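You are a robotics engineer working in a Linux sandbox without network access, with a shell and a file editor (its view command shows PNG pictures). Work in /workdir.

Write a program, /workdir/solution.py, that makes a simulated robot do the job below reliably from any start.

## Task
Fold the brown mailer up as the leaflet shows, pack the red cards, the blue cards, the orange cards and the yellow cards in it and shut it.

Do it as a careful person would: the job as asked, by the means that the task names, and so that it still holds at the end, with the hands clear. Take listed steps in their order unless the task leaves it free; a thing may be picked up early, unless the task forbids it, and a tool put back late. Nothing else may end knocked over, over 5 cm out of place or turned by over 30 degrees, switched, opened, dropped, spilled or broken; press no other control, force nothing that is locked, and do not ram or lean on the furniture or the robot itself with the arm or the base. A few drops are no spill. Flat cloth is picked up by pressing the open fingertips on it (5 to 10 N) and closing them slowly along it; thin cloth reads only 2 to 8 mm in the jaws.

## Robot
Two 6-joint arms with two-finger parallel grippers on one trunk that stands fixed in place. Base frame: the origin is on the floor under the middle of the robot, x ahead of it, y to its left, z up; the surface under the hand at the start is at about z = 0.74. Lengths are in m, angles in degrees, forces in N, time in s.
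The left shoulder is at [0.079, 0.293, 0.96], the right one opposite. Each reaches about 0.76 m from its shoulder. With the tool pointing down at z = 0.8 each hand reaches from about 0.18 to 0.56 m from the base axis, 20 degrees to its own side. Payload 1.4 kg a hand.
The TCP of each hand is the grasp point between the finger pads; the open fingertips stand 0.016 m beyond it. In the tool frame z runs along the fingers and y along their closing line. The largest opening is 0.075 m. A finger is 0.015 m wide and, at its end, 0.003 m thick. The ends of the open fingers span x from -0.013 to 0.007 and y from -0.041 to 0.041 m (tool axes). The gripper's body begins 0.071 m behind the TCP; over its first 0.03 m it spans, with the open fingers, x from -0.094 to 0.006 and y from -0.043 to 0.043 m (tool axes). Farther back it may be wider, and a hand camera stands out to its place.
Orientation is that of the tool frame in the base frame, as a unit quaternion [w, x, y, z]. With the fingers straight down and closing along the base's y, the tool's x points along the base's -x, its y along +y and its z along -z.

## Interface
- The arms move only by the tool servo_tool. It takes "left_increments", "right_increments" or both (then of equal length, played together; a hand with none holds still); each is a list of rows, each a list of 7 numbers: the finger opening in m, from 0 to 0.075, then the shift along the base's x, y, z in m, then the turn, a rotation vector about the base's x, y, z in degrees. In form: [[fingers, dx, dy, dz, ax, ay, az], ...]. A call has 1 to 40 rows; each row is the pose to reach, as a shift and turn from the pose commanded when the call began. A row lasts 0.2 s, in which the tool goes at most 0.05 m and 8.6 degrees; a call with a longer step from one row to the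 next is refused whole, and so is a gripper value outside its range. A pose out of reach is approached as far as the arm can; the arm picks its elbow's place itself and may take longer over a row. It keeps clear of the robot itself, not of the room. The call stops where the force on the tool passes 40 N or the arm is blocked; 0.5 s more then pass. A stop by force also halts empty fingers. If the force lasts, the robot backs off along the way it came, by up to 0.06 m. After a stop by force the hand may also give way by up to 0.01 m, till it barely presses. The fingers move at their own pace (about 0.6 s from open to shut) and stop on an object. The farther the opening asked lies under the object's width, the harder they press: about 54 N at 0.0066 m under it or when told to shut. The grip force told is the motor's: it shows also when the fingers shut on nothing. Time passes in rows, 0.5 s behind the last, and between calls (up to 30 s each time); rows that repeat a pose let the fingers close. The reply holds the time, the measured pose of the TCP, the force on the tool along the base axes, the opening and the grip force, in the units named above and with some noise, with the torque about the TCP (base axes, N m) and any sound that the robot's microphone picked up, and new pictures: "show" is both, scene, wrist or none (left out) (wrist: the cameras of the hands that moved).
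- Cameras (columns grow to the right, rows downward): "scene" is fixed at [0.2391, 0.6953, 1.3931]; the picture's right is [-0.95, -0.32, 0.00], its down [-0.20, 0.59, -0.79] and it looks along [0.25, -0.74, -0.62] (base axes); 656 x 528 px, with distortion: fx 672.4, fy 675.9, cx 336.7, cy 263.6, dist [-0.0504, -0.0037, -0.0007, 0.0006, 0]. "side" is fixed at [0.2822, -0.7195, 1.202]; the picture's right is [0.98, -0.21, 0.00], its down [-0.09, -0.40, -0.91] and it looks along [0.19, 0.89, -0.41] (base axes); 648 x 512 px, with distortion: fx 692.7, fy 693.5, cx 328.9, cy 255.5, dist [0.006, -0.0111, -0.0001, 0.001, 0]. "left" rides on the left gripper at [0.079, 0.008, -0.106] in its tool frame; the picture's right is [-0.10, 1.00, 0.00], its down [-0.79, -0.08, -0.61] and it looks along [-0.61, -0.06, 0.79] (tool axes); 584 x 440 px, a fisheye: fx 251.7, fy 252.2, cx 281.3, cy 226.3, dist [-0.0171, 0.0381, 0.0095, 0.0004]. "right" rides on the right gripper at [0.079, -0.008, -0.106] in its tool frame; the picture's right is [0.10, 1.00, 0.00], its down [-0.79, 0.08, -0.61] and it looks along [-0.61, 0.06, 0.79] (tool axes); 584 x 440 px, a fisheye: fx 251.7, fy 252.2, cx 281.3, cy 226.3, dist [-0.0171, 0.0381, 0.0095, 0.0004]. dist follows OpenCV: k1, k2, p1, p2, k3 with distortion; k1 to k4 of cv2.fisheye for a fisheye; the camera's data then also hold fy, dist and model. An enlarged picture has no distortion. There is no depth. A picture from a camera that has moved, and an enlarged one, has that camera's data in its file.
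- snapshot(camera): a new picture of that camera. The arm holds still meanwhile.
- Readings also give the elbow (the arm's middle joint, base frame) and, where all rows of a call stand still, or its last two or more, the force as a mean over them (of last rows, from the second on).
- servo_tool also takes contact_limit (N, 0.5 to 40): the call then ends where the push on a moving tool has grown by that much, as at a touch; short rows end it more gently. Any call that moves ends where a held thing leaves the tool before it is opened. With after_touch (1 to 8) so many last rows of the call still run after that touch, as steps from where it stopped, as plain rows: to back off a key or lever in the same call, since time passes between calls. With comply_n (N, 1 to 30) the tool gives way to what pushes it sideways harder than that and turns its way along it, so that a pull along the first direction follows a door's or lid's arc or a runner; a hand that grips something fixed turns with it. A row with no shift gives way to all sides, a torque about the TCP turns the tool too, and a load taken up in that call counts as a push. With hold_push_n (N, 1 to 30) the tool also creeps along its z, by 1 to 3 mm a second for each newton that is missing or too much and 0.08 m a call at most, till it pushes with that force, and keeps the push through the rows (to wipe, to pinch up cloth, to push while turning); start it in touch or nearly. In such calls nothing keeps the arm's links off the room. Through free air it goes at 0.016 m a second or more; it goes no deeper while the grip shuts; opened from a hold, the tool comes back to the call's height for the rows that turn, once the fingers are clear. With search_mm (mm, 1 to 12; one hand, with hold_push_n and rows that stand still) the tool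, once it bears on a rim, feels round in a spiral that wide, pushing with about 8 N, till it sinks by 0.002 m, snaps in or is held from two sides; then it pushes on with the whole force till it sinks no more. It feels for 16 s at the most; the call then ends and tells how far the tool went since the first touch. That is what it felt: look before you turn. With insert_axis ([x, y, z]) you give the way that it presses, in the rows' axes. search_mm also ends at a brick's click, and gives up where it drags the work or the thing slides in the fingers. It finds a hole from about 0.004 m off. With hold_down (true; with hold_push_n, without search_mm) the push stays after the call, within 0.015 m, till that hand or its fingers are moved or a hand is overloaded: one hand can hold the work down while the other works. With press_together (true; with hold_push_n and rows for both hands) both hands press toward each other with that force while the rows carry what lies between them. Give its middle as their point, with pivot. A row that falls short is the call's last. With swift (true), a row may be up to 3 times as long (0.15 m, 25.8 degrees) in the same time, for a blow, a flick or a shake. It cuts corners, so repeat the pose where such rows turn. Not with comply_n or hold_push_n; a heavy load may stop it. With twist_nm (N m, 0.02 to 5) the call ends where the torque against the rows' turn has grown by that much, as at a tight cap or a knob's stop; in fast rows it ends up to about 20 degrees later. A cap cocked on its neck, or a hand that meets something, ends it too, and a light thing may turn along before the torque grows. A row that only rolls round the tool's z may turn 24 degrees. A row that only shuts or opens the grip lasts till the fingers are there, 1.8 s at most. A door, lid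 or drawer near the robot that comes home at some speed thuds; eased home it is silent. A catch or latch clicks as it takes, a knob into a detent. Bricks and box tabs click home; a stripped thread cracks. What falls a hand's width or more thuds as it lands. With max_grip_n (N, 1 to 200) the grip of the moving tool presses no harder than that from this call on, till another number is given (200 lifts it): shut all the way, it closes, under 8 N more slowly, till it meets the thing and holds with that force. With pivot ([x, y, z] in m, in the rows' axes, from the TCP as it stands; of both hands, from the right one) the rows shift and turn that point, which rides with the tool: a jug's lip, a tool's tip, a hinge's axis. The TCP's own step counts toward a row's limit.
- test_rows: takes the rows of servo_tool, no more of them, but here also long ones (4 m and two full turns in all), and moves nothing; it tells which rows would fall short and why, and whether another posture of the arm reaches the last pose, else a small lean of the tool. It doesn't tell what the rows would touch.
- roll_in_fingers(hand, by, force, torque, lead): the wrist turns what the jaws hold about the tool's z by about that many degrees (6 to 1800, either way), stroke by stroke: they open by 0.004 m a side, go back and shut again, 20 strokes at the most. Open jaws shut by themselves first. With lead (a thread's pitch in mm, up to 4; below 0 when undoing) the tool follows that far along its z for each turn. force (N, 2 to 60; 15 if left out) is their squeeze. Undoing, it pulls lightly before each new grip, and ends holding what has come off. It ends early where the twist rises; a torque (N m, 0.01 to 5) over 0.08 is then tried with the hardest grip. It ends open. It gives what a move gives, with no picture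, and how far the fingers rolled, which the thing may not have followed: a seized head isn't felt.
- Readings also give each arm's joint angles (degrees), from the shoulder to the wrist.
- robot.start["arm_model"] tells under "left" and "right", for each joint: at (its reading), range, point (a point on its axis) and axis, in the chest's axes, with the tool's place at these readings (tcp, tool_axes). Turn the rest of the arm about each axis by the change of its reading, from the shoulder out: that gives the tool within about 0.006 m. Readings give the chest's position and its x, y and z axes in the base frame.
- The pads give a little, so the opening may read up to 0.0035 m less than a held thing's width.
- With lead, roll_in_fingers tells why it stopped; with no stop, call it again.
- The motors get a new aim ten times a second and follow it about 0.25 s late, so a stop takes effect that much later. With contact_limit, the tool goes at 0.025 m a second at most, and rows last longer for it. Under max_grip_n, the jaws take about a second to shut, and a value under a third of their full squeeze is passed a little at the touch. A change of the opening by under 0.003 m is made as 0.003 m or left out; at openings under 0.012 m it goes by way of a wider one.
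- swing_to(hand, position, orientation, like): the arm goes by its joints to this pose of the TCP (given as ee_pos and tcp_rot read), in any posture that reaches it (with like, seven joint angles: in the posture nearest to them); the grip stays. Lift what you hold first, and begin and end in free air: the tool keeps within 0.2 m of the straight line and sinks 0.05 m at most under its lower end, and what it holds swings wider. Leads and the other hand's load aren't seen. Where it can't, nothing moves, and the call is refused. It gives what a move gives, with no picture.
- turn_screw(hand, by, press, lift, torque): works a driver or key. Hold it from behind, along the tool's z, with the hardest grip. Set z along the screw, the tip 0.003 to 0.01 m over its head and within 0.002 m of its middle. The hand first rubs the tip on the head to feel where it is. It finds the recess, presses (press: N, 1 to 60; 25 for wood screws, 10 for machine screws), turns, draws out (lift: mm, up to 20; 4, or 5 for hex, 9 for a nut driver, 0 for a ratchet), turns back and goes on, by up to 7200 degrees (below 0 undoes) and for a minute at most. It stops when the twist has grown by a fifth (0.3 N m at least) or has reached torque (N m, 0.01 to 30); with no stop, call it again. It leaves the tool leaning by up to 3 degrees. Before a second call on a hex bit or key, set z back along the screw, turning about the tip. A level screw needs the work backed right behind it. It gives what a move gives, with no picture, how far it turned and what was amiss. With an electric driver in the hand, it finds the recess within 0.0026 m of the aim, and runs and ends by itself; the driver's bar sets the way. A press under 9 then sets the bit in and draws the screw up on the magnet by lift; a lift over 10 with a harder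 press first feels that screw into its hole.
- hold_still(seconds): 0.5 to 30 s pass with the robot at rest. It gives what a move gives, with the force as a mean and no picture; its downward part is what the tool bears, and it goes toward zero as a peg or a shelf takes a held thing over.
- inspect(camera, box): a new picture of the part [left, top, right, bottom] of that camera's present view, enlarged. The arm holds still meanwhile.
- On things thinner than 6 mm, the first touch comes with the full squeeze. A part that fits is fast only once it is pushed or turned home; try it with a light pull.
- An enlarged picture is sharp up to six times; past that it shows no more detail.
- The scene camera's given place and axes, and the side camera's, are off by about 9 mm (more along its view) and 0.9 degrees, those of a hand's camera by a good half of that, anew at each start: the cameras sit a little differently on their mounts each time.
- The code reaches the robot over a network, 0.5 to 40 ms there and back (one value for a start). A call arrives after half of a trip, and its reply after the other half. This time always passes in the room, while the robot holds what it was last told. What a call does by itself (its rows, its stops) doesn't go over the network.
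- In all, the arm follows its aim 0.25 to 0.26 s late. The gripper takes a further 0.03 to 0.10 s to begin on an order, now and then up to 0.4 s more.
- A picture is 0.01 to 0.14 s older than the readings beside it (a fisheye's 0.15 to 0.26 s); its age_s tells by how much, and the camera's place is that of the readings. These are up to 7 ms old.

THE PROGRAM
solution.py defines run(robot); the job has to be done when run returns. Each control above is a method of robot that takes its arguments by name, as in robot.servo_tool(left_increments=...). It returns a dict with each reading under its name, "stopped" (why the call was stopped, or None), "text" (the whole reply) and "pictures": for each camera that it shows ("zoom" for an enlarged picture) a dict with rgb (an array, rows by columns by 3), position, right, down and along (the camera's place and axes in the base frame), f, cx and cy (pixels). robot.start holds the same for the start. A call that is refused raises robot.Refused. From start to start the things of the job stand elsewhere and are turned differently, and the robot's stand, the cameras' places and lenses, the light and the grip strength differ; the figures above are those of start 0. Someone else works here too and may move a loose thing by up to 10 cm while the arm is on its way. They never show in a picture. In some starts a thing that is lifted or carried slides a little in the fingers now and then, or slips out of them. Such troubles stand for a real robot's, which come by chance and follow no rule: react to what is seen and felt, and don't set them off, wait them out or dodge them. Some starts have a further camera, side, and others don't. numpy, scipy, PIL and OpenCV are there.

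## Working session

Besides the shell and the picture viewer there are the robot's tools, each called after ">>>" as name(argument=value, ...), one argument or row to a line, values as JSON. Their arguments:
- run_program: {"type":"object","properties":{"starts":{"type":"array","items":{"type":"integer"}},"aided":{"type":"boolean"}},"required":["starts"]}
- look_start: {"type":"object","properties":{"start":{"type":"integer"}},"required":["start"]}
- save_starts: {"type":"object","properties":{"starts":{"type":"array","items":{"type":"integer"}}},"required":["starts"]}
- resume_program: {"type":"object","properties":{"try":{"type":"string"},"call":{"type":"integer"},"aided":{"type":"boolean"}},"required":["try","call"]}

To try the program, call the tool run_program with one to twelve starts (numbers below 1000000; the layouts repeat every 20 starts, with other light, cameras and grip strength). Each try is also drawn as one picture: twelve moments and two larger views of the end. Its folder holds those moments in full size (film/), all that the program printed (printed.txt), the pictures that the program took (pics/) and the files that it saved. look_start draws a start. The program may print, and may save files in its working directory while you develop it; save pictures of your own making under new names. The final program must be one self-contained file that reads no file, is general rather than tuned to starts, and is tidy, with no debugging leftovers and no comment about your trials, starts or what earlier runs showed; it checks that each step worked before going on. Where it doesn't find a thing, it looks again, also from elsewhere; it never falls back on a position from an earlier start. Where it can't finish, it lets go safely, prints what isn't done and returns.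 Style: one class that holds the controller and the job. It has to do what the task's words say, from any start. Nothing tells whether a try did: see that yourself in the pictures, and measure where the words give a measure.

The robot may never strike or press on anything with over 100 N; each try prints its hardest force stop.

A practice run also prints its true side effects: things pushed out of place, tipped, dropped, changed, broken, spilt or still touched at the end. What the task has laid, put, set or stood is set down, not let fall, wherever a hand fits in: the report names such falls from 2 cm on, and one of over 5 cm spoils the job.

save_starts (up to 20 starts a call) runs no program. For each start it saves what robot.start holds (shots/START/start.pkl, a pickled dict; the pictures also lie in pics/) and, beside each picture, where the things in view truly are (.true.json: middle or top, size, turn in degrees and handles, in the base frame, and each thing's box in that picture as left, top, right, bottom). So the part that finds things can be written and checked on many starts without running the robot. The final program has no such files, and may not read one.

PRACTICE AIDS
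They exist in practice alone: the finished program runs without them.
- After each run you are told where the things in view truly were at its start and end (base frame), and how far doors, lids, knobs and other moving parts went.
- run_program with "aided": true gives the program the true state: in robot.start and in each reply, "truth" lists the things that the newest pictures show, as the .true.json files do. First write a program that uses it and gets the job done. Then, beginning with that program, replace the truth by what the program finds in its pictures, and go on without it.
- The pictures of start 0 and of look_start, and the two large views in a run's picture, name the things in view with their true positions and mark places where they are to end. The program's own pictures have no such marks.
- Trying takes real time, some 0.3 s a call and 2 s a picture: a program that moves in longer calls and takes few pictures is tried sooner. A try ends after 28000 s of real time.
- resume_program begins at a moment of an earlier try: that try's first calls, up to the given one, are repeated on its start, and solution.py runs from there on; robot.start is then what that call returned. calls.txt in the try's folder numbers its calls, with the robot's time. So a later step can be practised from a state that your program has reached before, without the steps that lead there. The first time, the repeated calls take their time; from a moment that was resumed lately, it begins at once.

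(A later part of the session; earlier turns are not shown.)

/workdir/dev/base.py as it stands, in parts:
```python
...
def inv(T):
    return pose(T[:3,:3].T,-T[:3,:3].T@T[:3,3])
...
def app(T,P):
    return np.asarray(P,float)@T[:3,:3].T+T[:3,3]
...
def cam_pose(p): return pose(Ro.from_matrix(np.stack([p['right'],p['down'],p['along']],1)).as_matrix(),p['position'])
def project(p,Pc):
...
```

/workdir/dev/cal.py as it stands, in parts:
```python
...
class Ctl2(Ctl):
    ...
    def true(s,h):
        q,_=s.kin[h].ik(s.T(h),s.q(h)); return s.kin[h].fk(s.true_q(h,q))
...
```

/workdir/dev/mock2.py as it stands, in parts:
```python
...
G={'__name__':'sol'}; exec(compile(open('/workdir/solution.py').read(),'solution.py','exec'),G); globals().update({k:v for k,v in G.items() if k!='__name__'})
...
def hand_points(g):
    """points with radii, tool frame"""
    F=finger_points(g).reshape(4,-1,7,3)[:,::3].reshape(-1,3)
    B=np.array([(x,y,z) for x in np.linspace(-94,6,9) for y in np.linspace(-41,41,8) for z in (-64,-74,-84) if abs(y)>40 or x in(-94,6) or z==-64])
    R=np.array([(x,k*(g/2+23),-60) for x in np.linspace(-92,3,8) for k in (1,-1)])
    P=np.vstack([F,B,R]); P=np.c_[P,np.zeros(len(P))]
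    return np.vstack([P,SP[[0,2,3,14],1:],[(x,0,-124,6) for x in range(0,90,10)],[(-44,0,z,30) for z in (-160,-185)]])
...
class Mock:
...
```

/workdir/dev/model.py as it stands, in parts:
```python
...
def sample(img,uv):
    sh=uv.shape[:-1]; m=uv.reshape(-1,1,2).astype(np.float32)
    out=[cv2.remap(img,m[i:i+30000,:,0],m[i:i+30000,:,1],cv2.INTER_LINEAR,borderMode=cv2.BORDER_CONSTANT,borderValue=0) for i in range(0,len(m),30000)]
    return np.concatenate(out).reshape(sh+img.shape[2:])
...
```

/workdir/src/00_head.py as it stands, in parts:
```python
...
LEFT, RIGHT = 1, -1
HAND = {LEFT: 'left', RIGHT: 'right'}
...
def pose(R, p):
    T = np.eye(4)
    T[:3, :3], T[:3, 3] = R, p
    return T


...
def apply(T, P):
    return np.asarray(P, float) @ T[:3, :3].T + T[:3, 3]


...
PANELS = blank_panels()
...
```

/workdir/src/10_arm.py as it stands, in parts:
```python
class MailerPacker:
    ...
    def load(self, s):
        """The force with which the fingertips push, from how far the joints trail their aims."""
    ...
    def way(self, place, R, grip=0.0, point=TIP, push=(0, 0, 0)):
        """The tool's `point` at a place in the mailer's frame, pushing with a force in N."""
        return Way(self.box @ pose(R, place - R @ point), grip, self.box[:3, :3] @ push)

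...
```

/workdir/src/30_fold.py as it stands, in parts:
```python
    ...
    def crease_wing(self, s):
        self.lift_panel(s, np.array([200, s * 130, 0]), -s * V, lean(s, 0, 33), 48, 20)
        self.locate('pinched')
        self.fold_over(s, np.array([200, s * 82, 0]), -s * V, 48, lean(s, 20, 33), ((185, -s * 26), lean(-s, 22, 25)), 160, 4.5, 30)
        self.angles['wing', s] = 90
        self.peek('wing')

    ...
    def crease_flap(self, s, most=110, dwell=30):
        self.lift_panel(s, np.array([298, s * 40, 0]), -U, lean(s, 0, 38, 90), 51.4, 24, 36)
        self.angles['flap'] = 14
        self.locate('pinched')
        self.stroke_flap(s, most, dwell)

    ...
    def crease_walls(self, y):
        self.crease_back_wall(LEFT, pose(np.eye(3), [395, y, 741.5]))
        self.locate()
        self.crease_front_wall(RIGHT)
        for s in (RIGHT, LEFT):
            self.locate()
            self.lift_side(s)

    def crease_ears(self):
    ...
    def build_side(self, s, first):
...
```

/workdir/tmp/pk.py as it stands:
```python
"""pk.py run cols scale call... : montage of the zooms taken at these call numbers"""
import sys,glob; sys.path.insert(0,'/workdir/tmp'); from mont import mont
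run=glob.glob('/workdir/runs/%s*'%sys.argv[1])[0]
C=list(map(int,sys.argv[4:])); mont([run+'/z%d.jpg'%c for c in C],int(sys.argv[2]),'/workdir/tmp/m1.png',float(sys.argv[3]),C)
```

View /workdir/tmp/m1.png

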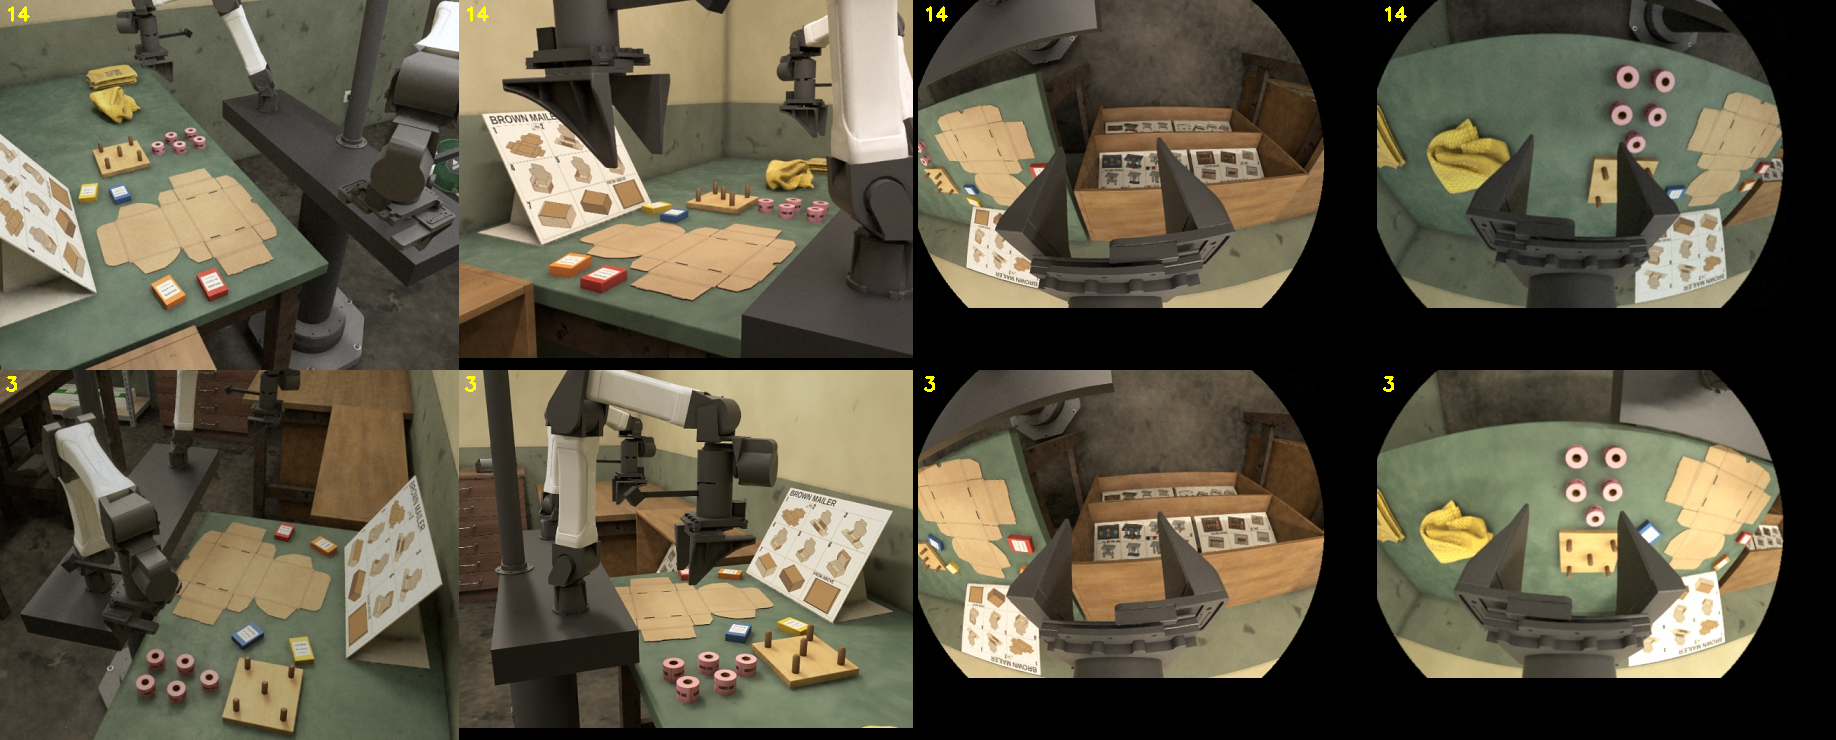

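```bash
cd /workdir; ls runs/069_start14/pics | head -8; grep -n "locate\|ear:" runs/069_start14/printed.txt | cut -c1-140 | tail -12; python3 - <<'E'
import json,glob,numpy as np
for n in range(20):
    T={}
    for f in glob.glob('/workdir/shots/%d/pics/*.true.json'%n):
        d=json.load(open(f))
        for t in (d if isinstance(d,list) else d.get('things',d)): T[t['name']]=t
    m=T['brown mailer']; sc=json.load(open('/workdir/shots/%d/pics/000_scene.json'%n)); sd=json.load(open('/workdir/shots/%d/pics/000_side.json'%n))
    import pickle; st=pickle.load(open('/workdir/shots/%d/start.pkl'%n,'rb'))
    print(n,m['centre'],m['yaw']+90,'scene',np.round(sc['position'],2),'side',np.round(sd['position'],2),'L',np.round(st['left_ee_pos'],2),'R',np.round(st['right_ee_pos'],2),np.round(st['chest position'],3))
print({k:v for k,v in T['red cards'].items()}); print(m)
E
python3 tmp/pk.py 069 3 0.9 203 204 150 149 82 81
```

```text
000_left.json
000_left.png
000_right.json
000_right.png
000_scene.json
000_scene.png
000_side.json
000_side.png
24:#104 t287 locate: back 73 beL -1 flap 85 lid -69 wL 89 off [-12.2  -0.6   0. ] 0.2 tilt 0
29:#129 t357 locate: back 72 beL -1 feL -26 feR -26 front 91 wL 89 off [0.6 0.4 0. ] -0.1 tilt 0
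31:#139 t376 locate: beL -1 feL -26 feR -26 iR 13 off [ 0.2 -1.4  0. ] 0.0 tilt 0
34:#153 t394 locate: beL -1 feL -26 feR -26 iL 8 iR 13 off [0.2 1.8 0. ] 0.1 tilt 0
36:#167 t444 ear: back 72 beR -1 feL 84 feR -26 front 88 iL 8 off [-0.1  0.   0. ] 0.0 tilt 0
38:#175 t489 ear: back 64 beL 80 feL 84 feR -26 front 88 iL 8 off [-0.1 -0.3  0. ] 0.0 tilt 0
39:#180 t498 locate: beL 80 feL 84 feR -26 iL 8 iR 13 off [0.2 0.  0. ] -0.1 tilt 0
41:#194 t548 ear: back 64 beL 80 feL 84 feR 84 front 88 iR 13 off [-0.1  0.2  0. ] 0.0 tilt 0
43:#202 t592 ear: back 64 beL 80 beR 80 feL 84 feR 84 front 88 iR 13 off [-0.2  0.1  0. ] 0.1 tilt 0
45:#207 t601 locate: beL 80 feL 84 feR 84 iL 8 iR 13 off [0.  0.2 0. ] 0.0 tilt 0
67:#262 t682 locate: back 82 beR 90 feL 84 feR 90 front 82 iR 122 oR 90 tR 58 wR 103 off [-27.  306.7   0. ] 4.3 tilt 43
95:#303 t728 locate:  off [ 46.8 -19.6   0. ] 60.5 tilt 0
0 [0.287, -0.014, 0.741] 23.0 scene [0.24 0.7  1.39] side [ 0.28 -0.72  1.2 ] L [0.36 0.17 0.95] R [ 0.31 -0.12  0.95] [-0.   -0.    0.96]
1 [0.238, -0.001, 0.741] -17.0 scene [ 0.19 -0.61  1.49] side [ 0.56 -0.8   1.06] L [0.36 0.17 0.95] R [ 0.31 -0.13  1.01] [-0.    0.    0.96]
2 [0.369, -0.036, 0.741] -13.0 scene [0.71 0.65 1.58] side [ 0.04 -0.67  1.24] L [0.35 0.49 0.95] R [ 0.36 -0.17  0.95] [-0.   -0.    0.96]
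3 [0.303, -0.045, 0.741] -8.0 scene [ 0.59 -1.04  1.65] side [-0.01 -1.2   1.22] L [0.28 0.43 0.95] R [ 0.23 -0.49  0.98] [-0.    0.    0.96]
4 [0.323, -0.071, 0.741] 15.0 scene [0.71 0.47 1.64] side [ 0.27 -0.79  1.1 ] L [0.28 0.44 1.  ] R [ 0.35 -0.19  0.95] [0.   0.   0.96]
5 [0.296, 0.005, 0.741] 2.0 scene [ 0.65 -0.68  1.52] side [0.14 0.33 1.8 ] L [0.33 0.52 0.95] R [ 0.33 -0.52  0.95] [-0.    0.    0.96]
6 [0.275, 0.029, 0.741] -3.0 scene [ 0.59 -0.77  1.92] side [0.11 0.69 1.23] L [0.3  0.15 1.  ] R [ 0.34 -0.51  0.95] [ 0.   -0.    0.96]
7 [0.251, -0.001, 0.741] -6.0 scene [ 0.57 -0.69  1.34] side [0.2  0.74 1.21] L [0.36 0.16 0.95] R [ 0.29 -0.17  1.01] [0.   0.   0.96]
8 [0.303, 0.028, 0.741] -4.0 scene [0.05 0.85 1.62] side [0.36 1.4  1.54] L [0.33 0.22 0.95] R [ 0.27 -0.44  1.01] [0.   0.   0.96]
9 [0.263, -0.031, 0.741] 14.0 scene [0.61 0.61 1.56] side [ 0.04 -0.72  1.04] L [0.27 0.45 0.99] R [ 0.31 -0.12  0.97] [ 0.   -0.    0.96]
10 [0.265, 0.074, 0.741] 2.0 scene [ 0.58 -0.69  1.43] side [-0.25  0.98  1.27] L [0.32 0.23 0.97] R [ 0.29 -0.42  0.95] [-0.    0.    0.96]
11 [0.397, 0.07, 0.741] 12.0 scene [0.55 0.73 1.56] side [ 0.17 -0.86  1.08] L [0.23 0.5  1.01] R [ 0.29 -0.43  1.  ] [0.   0.   0.96]
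12 [0.414, 0.023, 0.741] 10.0 scene [ 0.58 -0.73  1.47] side [-0.08  0.79  1.27] L [0.3  0.55 0.95] R [ 0.27 -0.44  0.99] [ 0.   -0.    0.96]
13 [0.257, 0.038, 0.741] 2.0 scene [ 0.18 -0.57  1.66] side [0.46 0.87 1.2 ] L [0.25 0.48 1.  ] R [ 0.35 -0.5   0.95] [0.   0.   0.96]
14 [0.387, -0.012, 0.741] -1.0 scene [0.71 0.74 1.41] side [0.01 0.82 1.06] L [0.26 0.46 1.01] R [ 0.32 -0.53  0.95] [-0.    0.    0.96]
15 [0.242, 0.133, 0.741] -2.0 scene [ 0.49 -0.57  1.58] side [0.07 1.09 1.35] L [0.33 0.3  0.98] R [ 0.3  -0.4   0.99] [-0.    0.    0.96]
16 [0.299, -0.017, 0.741] 16.0 scene [ 0.11 -1.05  1.58] side [0.22 0.75 1.13] L [0.31 0.12 0.98] R [ 0.34 -0.2   0.97] [-0.   -0.    0.96]
17 [0.419, 0.044, 0.741] 25.0 scene [ 0.3  -0.62  1.64] side [-0.04  1.26  1.14] L [0.29 0.56 0.95] R [ 0.35 -0.48  0.95] [-0.   -0.    0.96]
18 [0.359, -0.143, 0.741] -1.0 scene [0.72 0.54 1.59] side [ 0.07 -0.77  1.24] L [0.3  0.4  0.97] R [ 0.33 -0.28  0.95] [0.   0.   0.96]
19 [0.326, 0.06, 0.741] -23.0 scene [-0.04 -0.83  1.59] side [ 0.52 -0.73  1.19] L [0.25 0.47 1.01] R [ 0.25 -0.1   1.02] [-0.   -0.    0.96]
{'name': 'red cards', 'centre': [0.569, 0.189, 0.749], 'size': [0.045, 0.068, 0.018], 'yaw': -108.0, 'tilt': 0, 'foot_top_z': [0.74, 0.758]}
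{'name': 'brown mailer', 'centre': [0.326, 0.06, 0.741], 'size': [0.186, 0.128, 0.003], 'yaw': -113.0, 'tilt': 0, 'foot_top_z': [0.74, 0.743], 'box': [44, 138, 129, 225]}[ WARN:0@0.010] global loadsave.cpp:275 findDecoder imread_('/workdir/runs/069_start14/z203.jpg'): can't open/read file: check file path/integrity
[ WARN:0@0.010] global loadsave.cpp:275 findDecoder imread_('/workdir/runs/069_start14/z204.jpg'): can't open/read file: check file path/integrity
[ WARN:0@0.010] global loadsave.cpp:275 findDecoder imread_('/workdir/runs/069_start14/z150.jpg'): can't open/read file: check file path/integrity
[ WARN:0@0.010] global loadsave.cpp:275 findDecoder imread_('/workdir/runs/069_start14/z149.jpg'): can't open/read file: check file path/integrity
```

View /workdir/tmp/m1.png

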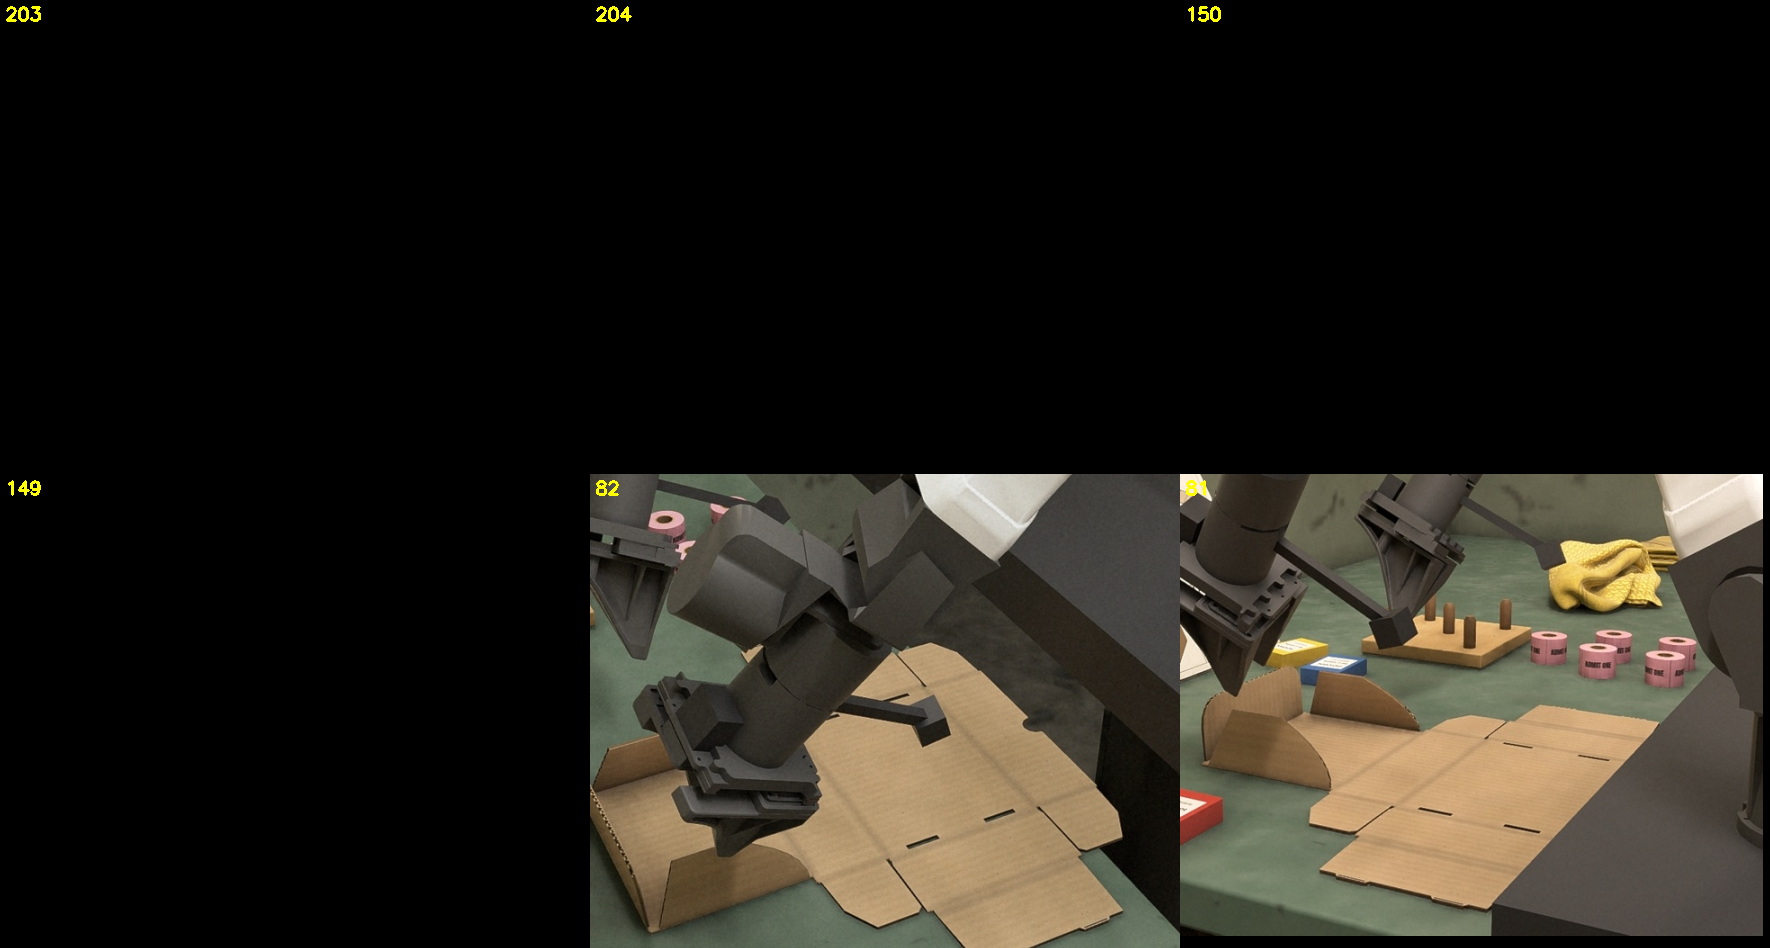

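```bash
cd /workdir; cat tmp/lf.py; cat tmp/c11.py; python3 tmp/c11.py
```

```text
exec(open('/workdir/dev/base.py').read()); exec(open('/workdir/dev/model.py').read())
import sys
tiles=[]
for s in range(20):
    st=pickle.load(open('/workdir/shots/%d/start.pkl'%s,'rb')); p=st['pictures']['scene']; C=cam_pose(p)
    X,Y=np.meshgrid(0.9-np.arange(250)*0.002,0.32-np.arange(320)*0.002,indexing='ij')
    im=sample(p['rgb'],project(p,app(inv(C),np.stack([X,Y,0*X+0.741],-1))))[...,::-1].copy()
    for x in (0.55,0.6,0.65,0.7,0.75): cv2.line(im,(0,int((0.9-x)/0.002)),(320,int((0.9-x)/0.002)),(0,0,255) if x==0.6 else (255,255,0),1)
    cv2.line(im,(160,0),(160,250),(255,255,0),1)
    cv2.putText(im,str(s),(5,20),0,0.7,(0,0,255),2); tiles.append(im)
cv2.imwrite('/workdir/tmp/m1.png',np.vstack([np.hstack(tiles[i:i+5]) for i in range(0,20,5)]))
import sys; sys.argv=['x']; sys.path.insert(0,'/workdir/dev')
from mock2 import *
for n in range(20):
    T={t['name']:t for t in load(n)['truth']}; m=T.get('brown mailer')
    print('%2d'%n,'M',np.round(1000*np.array(m['centre'][:2])).astype(int),'%4.0f'%(m['yaw']+90),' | '.join('%s %4d %4d %4.0f'%(c[0],*(1000*np.array(T[c+' cards']['centre'][:2])),T[c+' cards']['yaw']) if c+' cards' in T else c[0]+'   -            ' for c in ('red','orange','blue','yellow')), 'side' if 'side' in load(n)['pictures'] else '')
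 0 M [287 -14]   23 r  475  251 -137 | o  603  170  -82 | b  504 -171  118 | y  604  -85   10 side
 1 M [238  -1]  -17 r  454  152   26 | o  562  211  115 | b  455 -247   -8 | y  541 -224   65 side
 2 M [369 -36]  -13 r  499  140    0 | o  571  119 -159 | b  459 -262   19 | y  593 -269  106 side
 3 M [303 -45]   -8 r  448  149   -9 | o  575  106 -124 | b  426 -285  -38 | y  560 -302   21 side
 4 M [323 -71]   15 r  392  205  151 | o  581  177  144 | b  552 -226 -160 | y  477 -230    0 side
 5 M [296   5]    2 r  421  218    1 | o  586  201   42 | b  458 -214 -128 | y  581 -212  127 side
 6 M [275  29]   -3 r  435  255   -2 | o  548  232  -80 | b  390 -210  102 | y  532 -204   90 side
 7 M [251  -1]   -6 r  397  191  131 | o  536  184 -150 | b  539 -239   11 | y  403 -216  -94 side
 8 M [303  28]   -4 r  372  279   81 | o  527  233   88 | b  430 -209   -3 | y  503 -177  -23 side
 9 M [263 -31]   14 r  623  177  -34 | o  440  196  -88 | b  399 -230    0 | y  471 -219 -176 side
10 M [265  74]    2 r  388  308  -22 | o  500  298   39 | b  381 -149  -12 | y  553  -80 -168 side
11 M [397  70]   12 r  483  324  120 | o  629  314  -76 | b  544 -142  -18 | y  688  -86   73 side
12 M [414  23]   10 r  701  286 -153 | o  571  296   47 | b  578 -150 -139 | y  674 -137   44 side
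13 M [257  38]    2 r  448  262   26 | o  552  206  173 | b  540 -140  -15 | y  422 -175   21 side
14 M [387 -12]   -1 r  493  213    0 | o  585  191   10 | b  595 -200    2 | y  673 -243  -17 side
15 M [242 133]   -2 r  399  290    0 | o  512  303  155 | b  432 -103   28 | y  576 -145   -7 side
16 M [299 -17]   16 r  415  184  104 | o  685  132  140 | b  430 -307 -112 | y  593 -160  129 side
17 M [419  44]   25 r  534  314  -97 | o  699  310   88 | b  600 -123 -173 | y  720 -112  175 side
18 M [ 359 -143]   -1 r  512   86   16 | o  655    3   72 | b  488 -334  -45 | y  632 -323  176 side
19 M [326  60]  -23 r  569  189 -108 | o  704  225  -75 | b  342 -214  -77 | y  568 -185 -153 side
```

```bash
cd /workdir; cat > tmp/lf2.py <<'E'
exec(open('/workdir/dev/base.py').read()); exec(open('/workdir/dev/model.py').read())
tiles=[]; S=0.003
for s in range(20):
    st=pickle.load(open('/workdir/shots/%d/start.pkl'%s,'rb')); p=st['pictures']['scene']; C=cam_pose(p)
    X,Y=np.meshgrid(0.85-np.arange(250)*S,0.55-np.arange(367)*S,indexing='ij')
    im=sample(p['rgb'],project(p,app(inv(C),np.stack([X,Y,0*X+0.741],-1))))[...,::-1].copy()
    for x in (0.2,0.4,0.6): cv2.line(im,(0,int((0.85-x)/S)),(367,int((0.85-x)/S)),(255,255,0),1)
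    for y in (-0.4,-0.2,0,0.2,0.4): cv2.line(im,(int((0.55-y)/S),0),(int((0.55-y)/S),250),(255,255,0) if y else (0,0,255),1)
    cv2.putText(im,str(s),(5,20),0,0.7,(0,0,255),2); im[:,-3:]=0; tiles.append(im)
cv2.imwrite('/workdir/tmp/m1.png',np.vstack([np.hstack(tiles[i:i+5]) for i in range(0,20,5)]))
E
python3 tmp/lf2.py
```

```text
(no output)
```

View /workdir/tmp/m1.png

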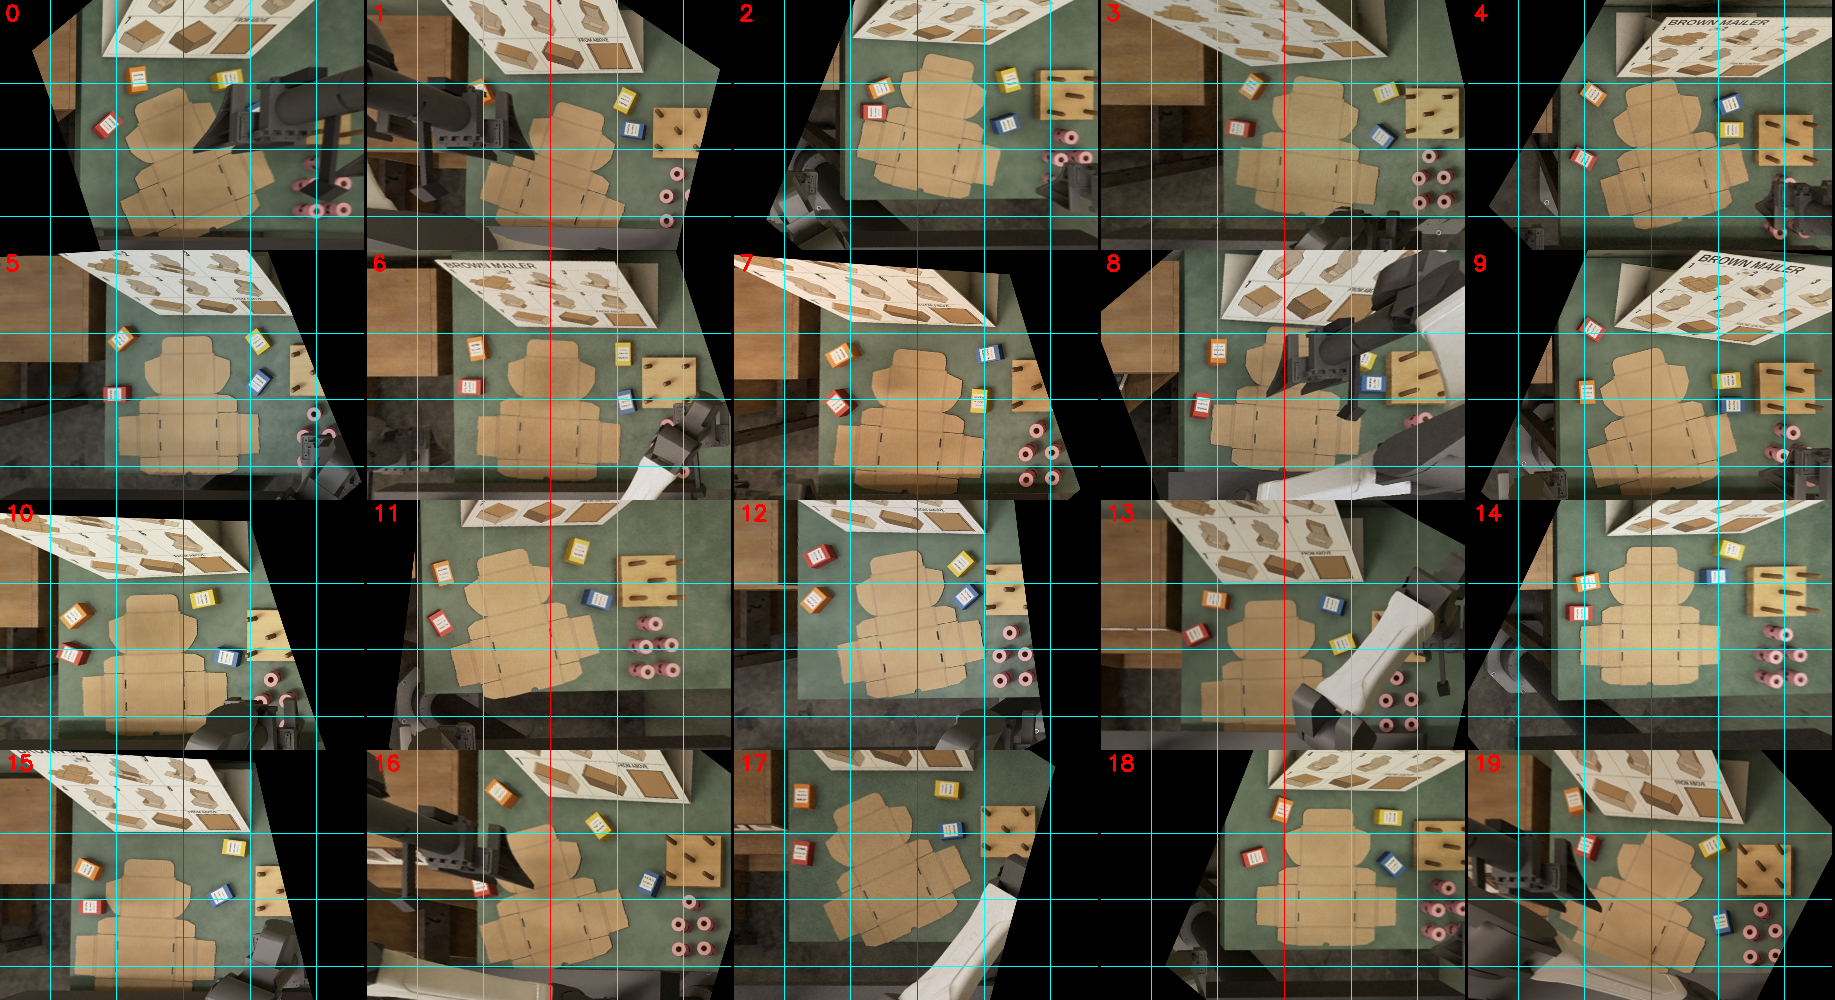

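```bash
cd /workdir; cat > tmp/busy.py <<'E'
import sys; sys.argv=['x']; sys.path.insert(0,'/workdir/dev')
import mock2; from mock2 import *
S=4; H={}
def stamp(key,P,r):
    M=H.setdefault(key,np.full((200,220),200.0,np.float32))
    for (x,y,z),rr in zip(P,r):
        if z-rr-740>120: continue
        n=int(rr/S); i,j=int((800-x)/S),int((440-y)/S)
        for a in range(-n,n+1):
            for b in range(-n,n+1):
                d2=(a*a+b*b)*S*S
                if d2<=rr*rr and 0<=i+a<200 and 0<=j+b<220: M[i+a,j+b]=min(M[i+a,j+b],z-np.sqrt(rr*rr-d2)-740)
old=MailerPacker.command; key=['']; last={}
def command(self,s,way,q):
    out=old(self,s,way,q)
    if s not in last or np.abs(last[s]-way.pose)[:3,3].max()>4 or np.abs(last[s]-way.pose)[:3,:3].max()>0.04:
        last[s]=way.pose; Hp=hand_points(round(way.grip)); stamp(key[0],apply(way.pose,Hp[:,:3]),Hp[:,3])
    return out
MailerPacker.command=command
G['key']=key; os.chdir('/workdir/tmp')
G['CFG'].clear(); G['CFG']['steps']=['j.box=pose(np.eye(3),[275,0,741.5])','key[0]="flap"','j.crease_flap(LEFT)','key[0]="wings"','j.crease_wing(RIGHT)','j.crease_wing(LEFT)','key[0]="walls"','j.crease_walls(0)','j.angles.update({("front ear",s):-26 for s in HAND})','key[0]="ears"','j.crease_ears()','key[0]="sides"','j.build_side(RIGHT,1)','j.build_side(LEFT,0)']
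m=Mock(load(5),5)
with contextlib.redirect_stdout(io.StringIO()) as o: G['run'](m)
tiles=[]; H['all']=np.min(list(H.values()),0)
for k,M in H.items():
    M=cv2.erode(M,np.ones((3,3))); im=np.full(M.shape+(3,),255,np.uint8); im[M<65]=(200,255,255); im[M<44]=(0,200,255); im[M<26]=(0,0,255)
    im=cv2.resize(im,None,fx=2.5,fy=2.5,interpolation=0); f=2.5/S
    for x0 in (275,395):
        for n,p in PANELS.items():
            if x0==275 or n=='base' or n[0] in('outer','inner','top'): cv2.polylines(im,[np.int32([((440-v)*f,(800-x0-u)*f) for u,v in p.outline])],True,(90,90,90),1)
    for x in range(200,800,100): cv2.line(im,(0,int((800-x)*f)),(550,int((800-x)*f)),(255,180,100),1); cv2.putText(im,str(x),(0,int((800-x)*f)),0,0.4,(0,0,0))
    for y in range(-400,401,100): cv2.line(im,(int((440-y)*f),0),(int((440-y)*f),500),(255,180,100),1)
    cv2.putText(im,k,(5,20),0,0.7,(0,0,0),2); tiles.append(im[40:430] if 0 else im[:430])
cv2.imwrite('/workdir/tmp/m1.png',np.vstack([np.hstack(tiles[i:i+3]) for i in (0,3)]))
E
python3 tmp/busy.py 2>&1 | cut -c1-200
```

```text
!! 5 call 57 ['crease_walls:730', 'crease_back_wall:528'] {'card left': (1, ('0/3', ('lid', (-9, -15, 16))))}
!! 5 call 61 ['crease_walls:732', 'crease_front_wall:444', 'lift_panel:426', 'pinch_up:375'] {'body right': (24, ('6/8', 9))}
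!! 5 call 71 ['crease_walls:732', 'crease_front_wall:446', 'fold_over:409'] {'arms': (20, ('0/11', (7, 8, 'held')))}
!! 5 call 92 ['crease_ears:741', 'crease_ear:542'] {'ik left': (5, ('20/22', 'j3'))}
!! 5 call 105 ['crease_ears:741', 'crease_ear:542'] {'ik right': (5, ('20/22', 'j3'))}
!! 5 call 132 ['build_side:753', 'roll_side:610'] {'card left': (-1, ('2/3', (('front ear', -1), (-12, -6, -5))))}
!! 5 call 138 ['build_side:753', 'roll_side:617'] {'card left': (-1, ('4/5', (('front ear', -1), (-17, -6, -17))))}
!! 5 call 154 ['build_side:753', 'roll_side:610'] {'card right': (-1, ('2/3', (('front ear', 1), (-12, 6, -5))))}
!! 5 call 160 ['build_side:753', 'roll_side:617'] {'card right': (-1, ('4/5', (('front ear', 1), (-17, 6, -17))))}
```

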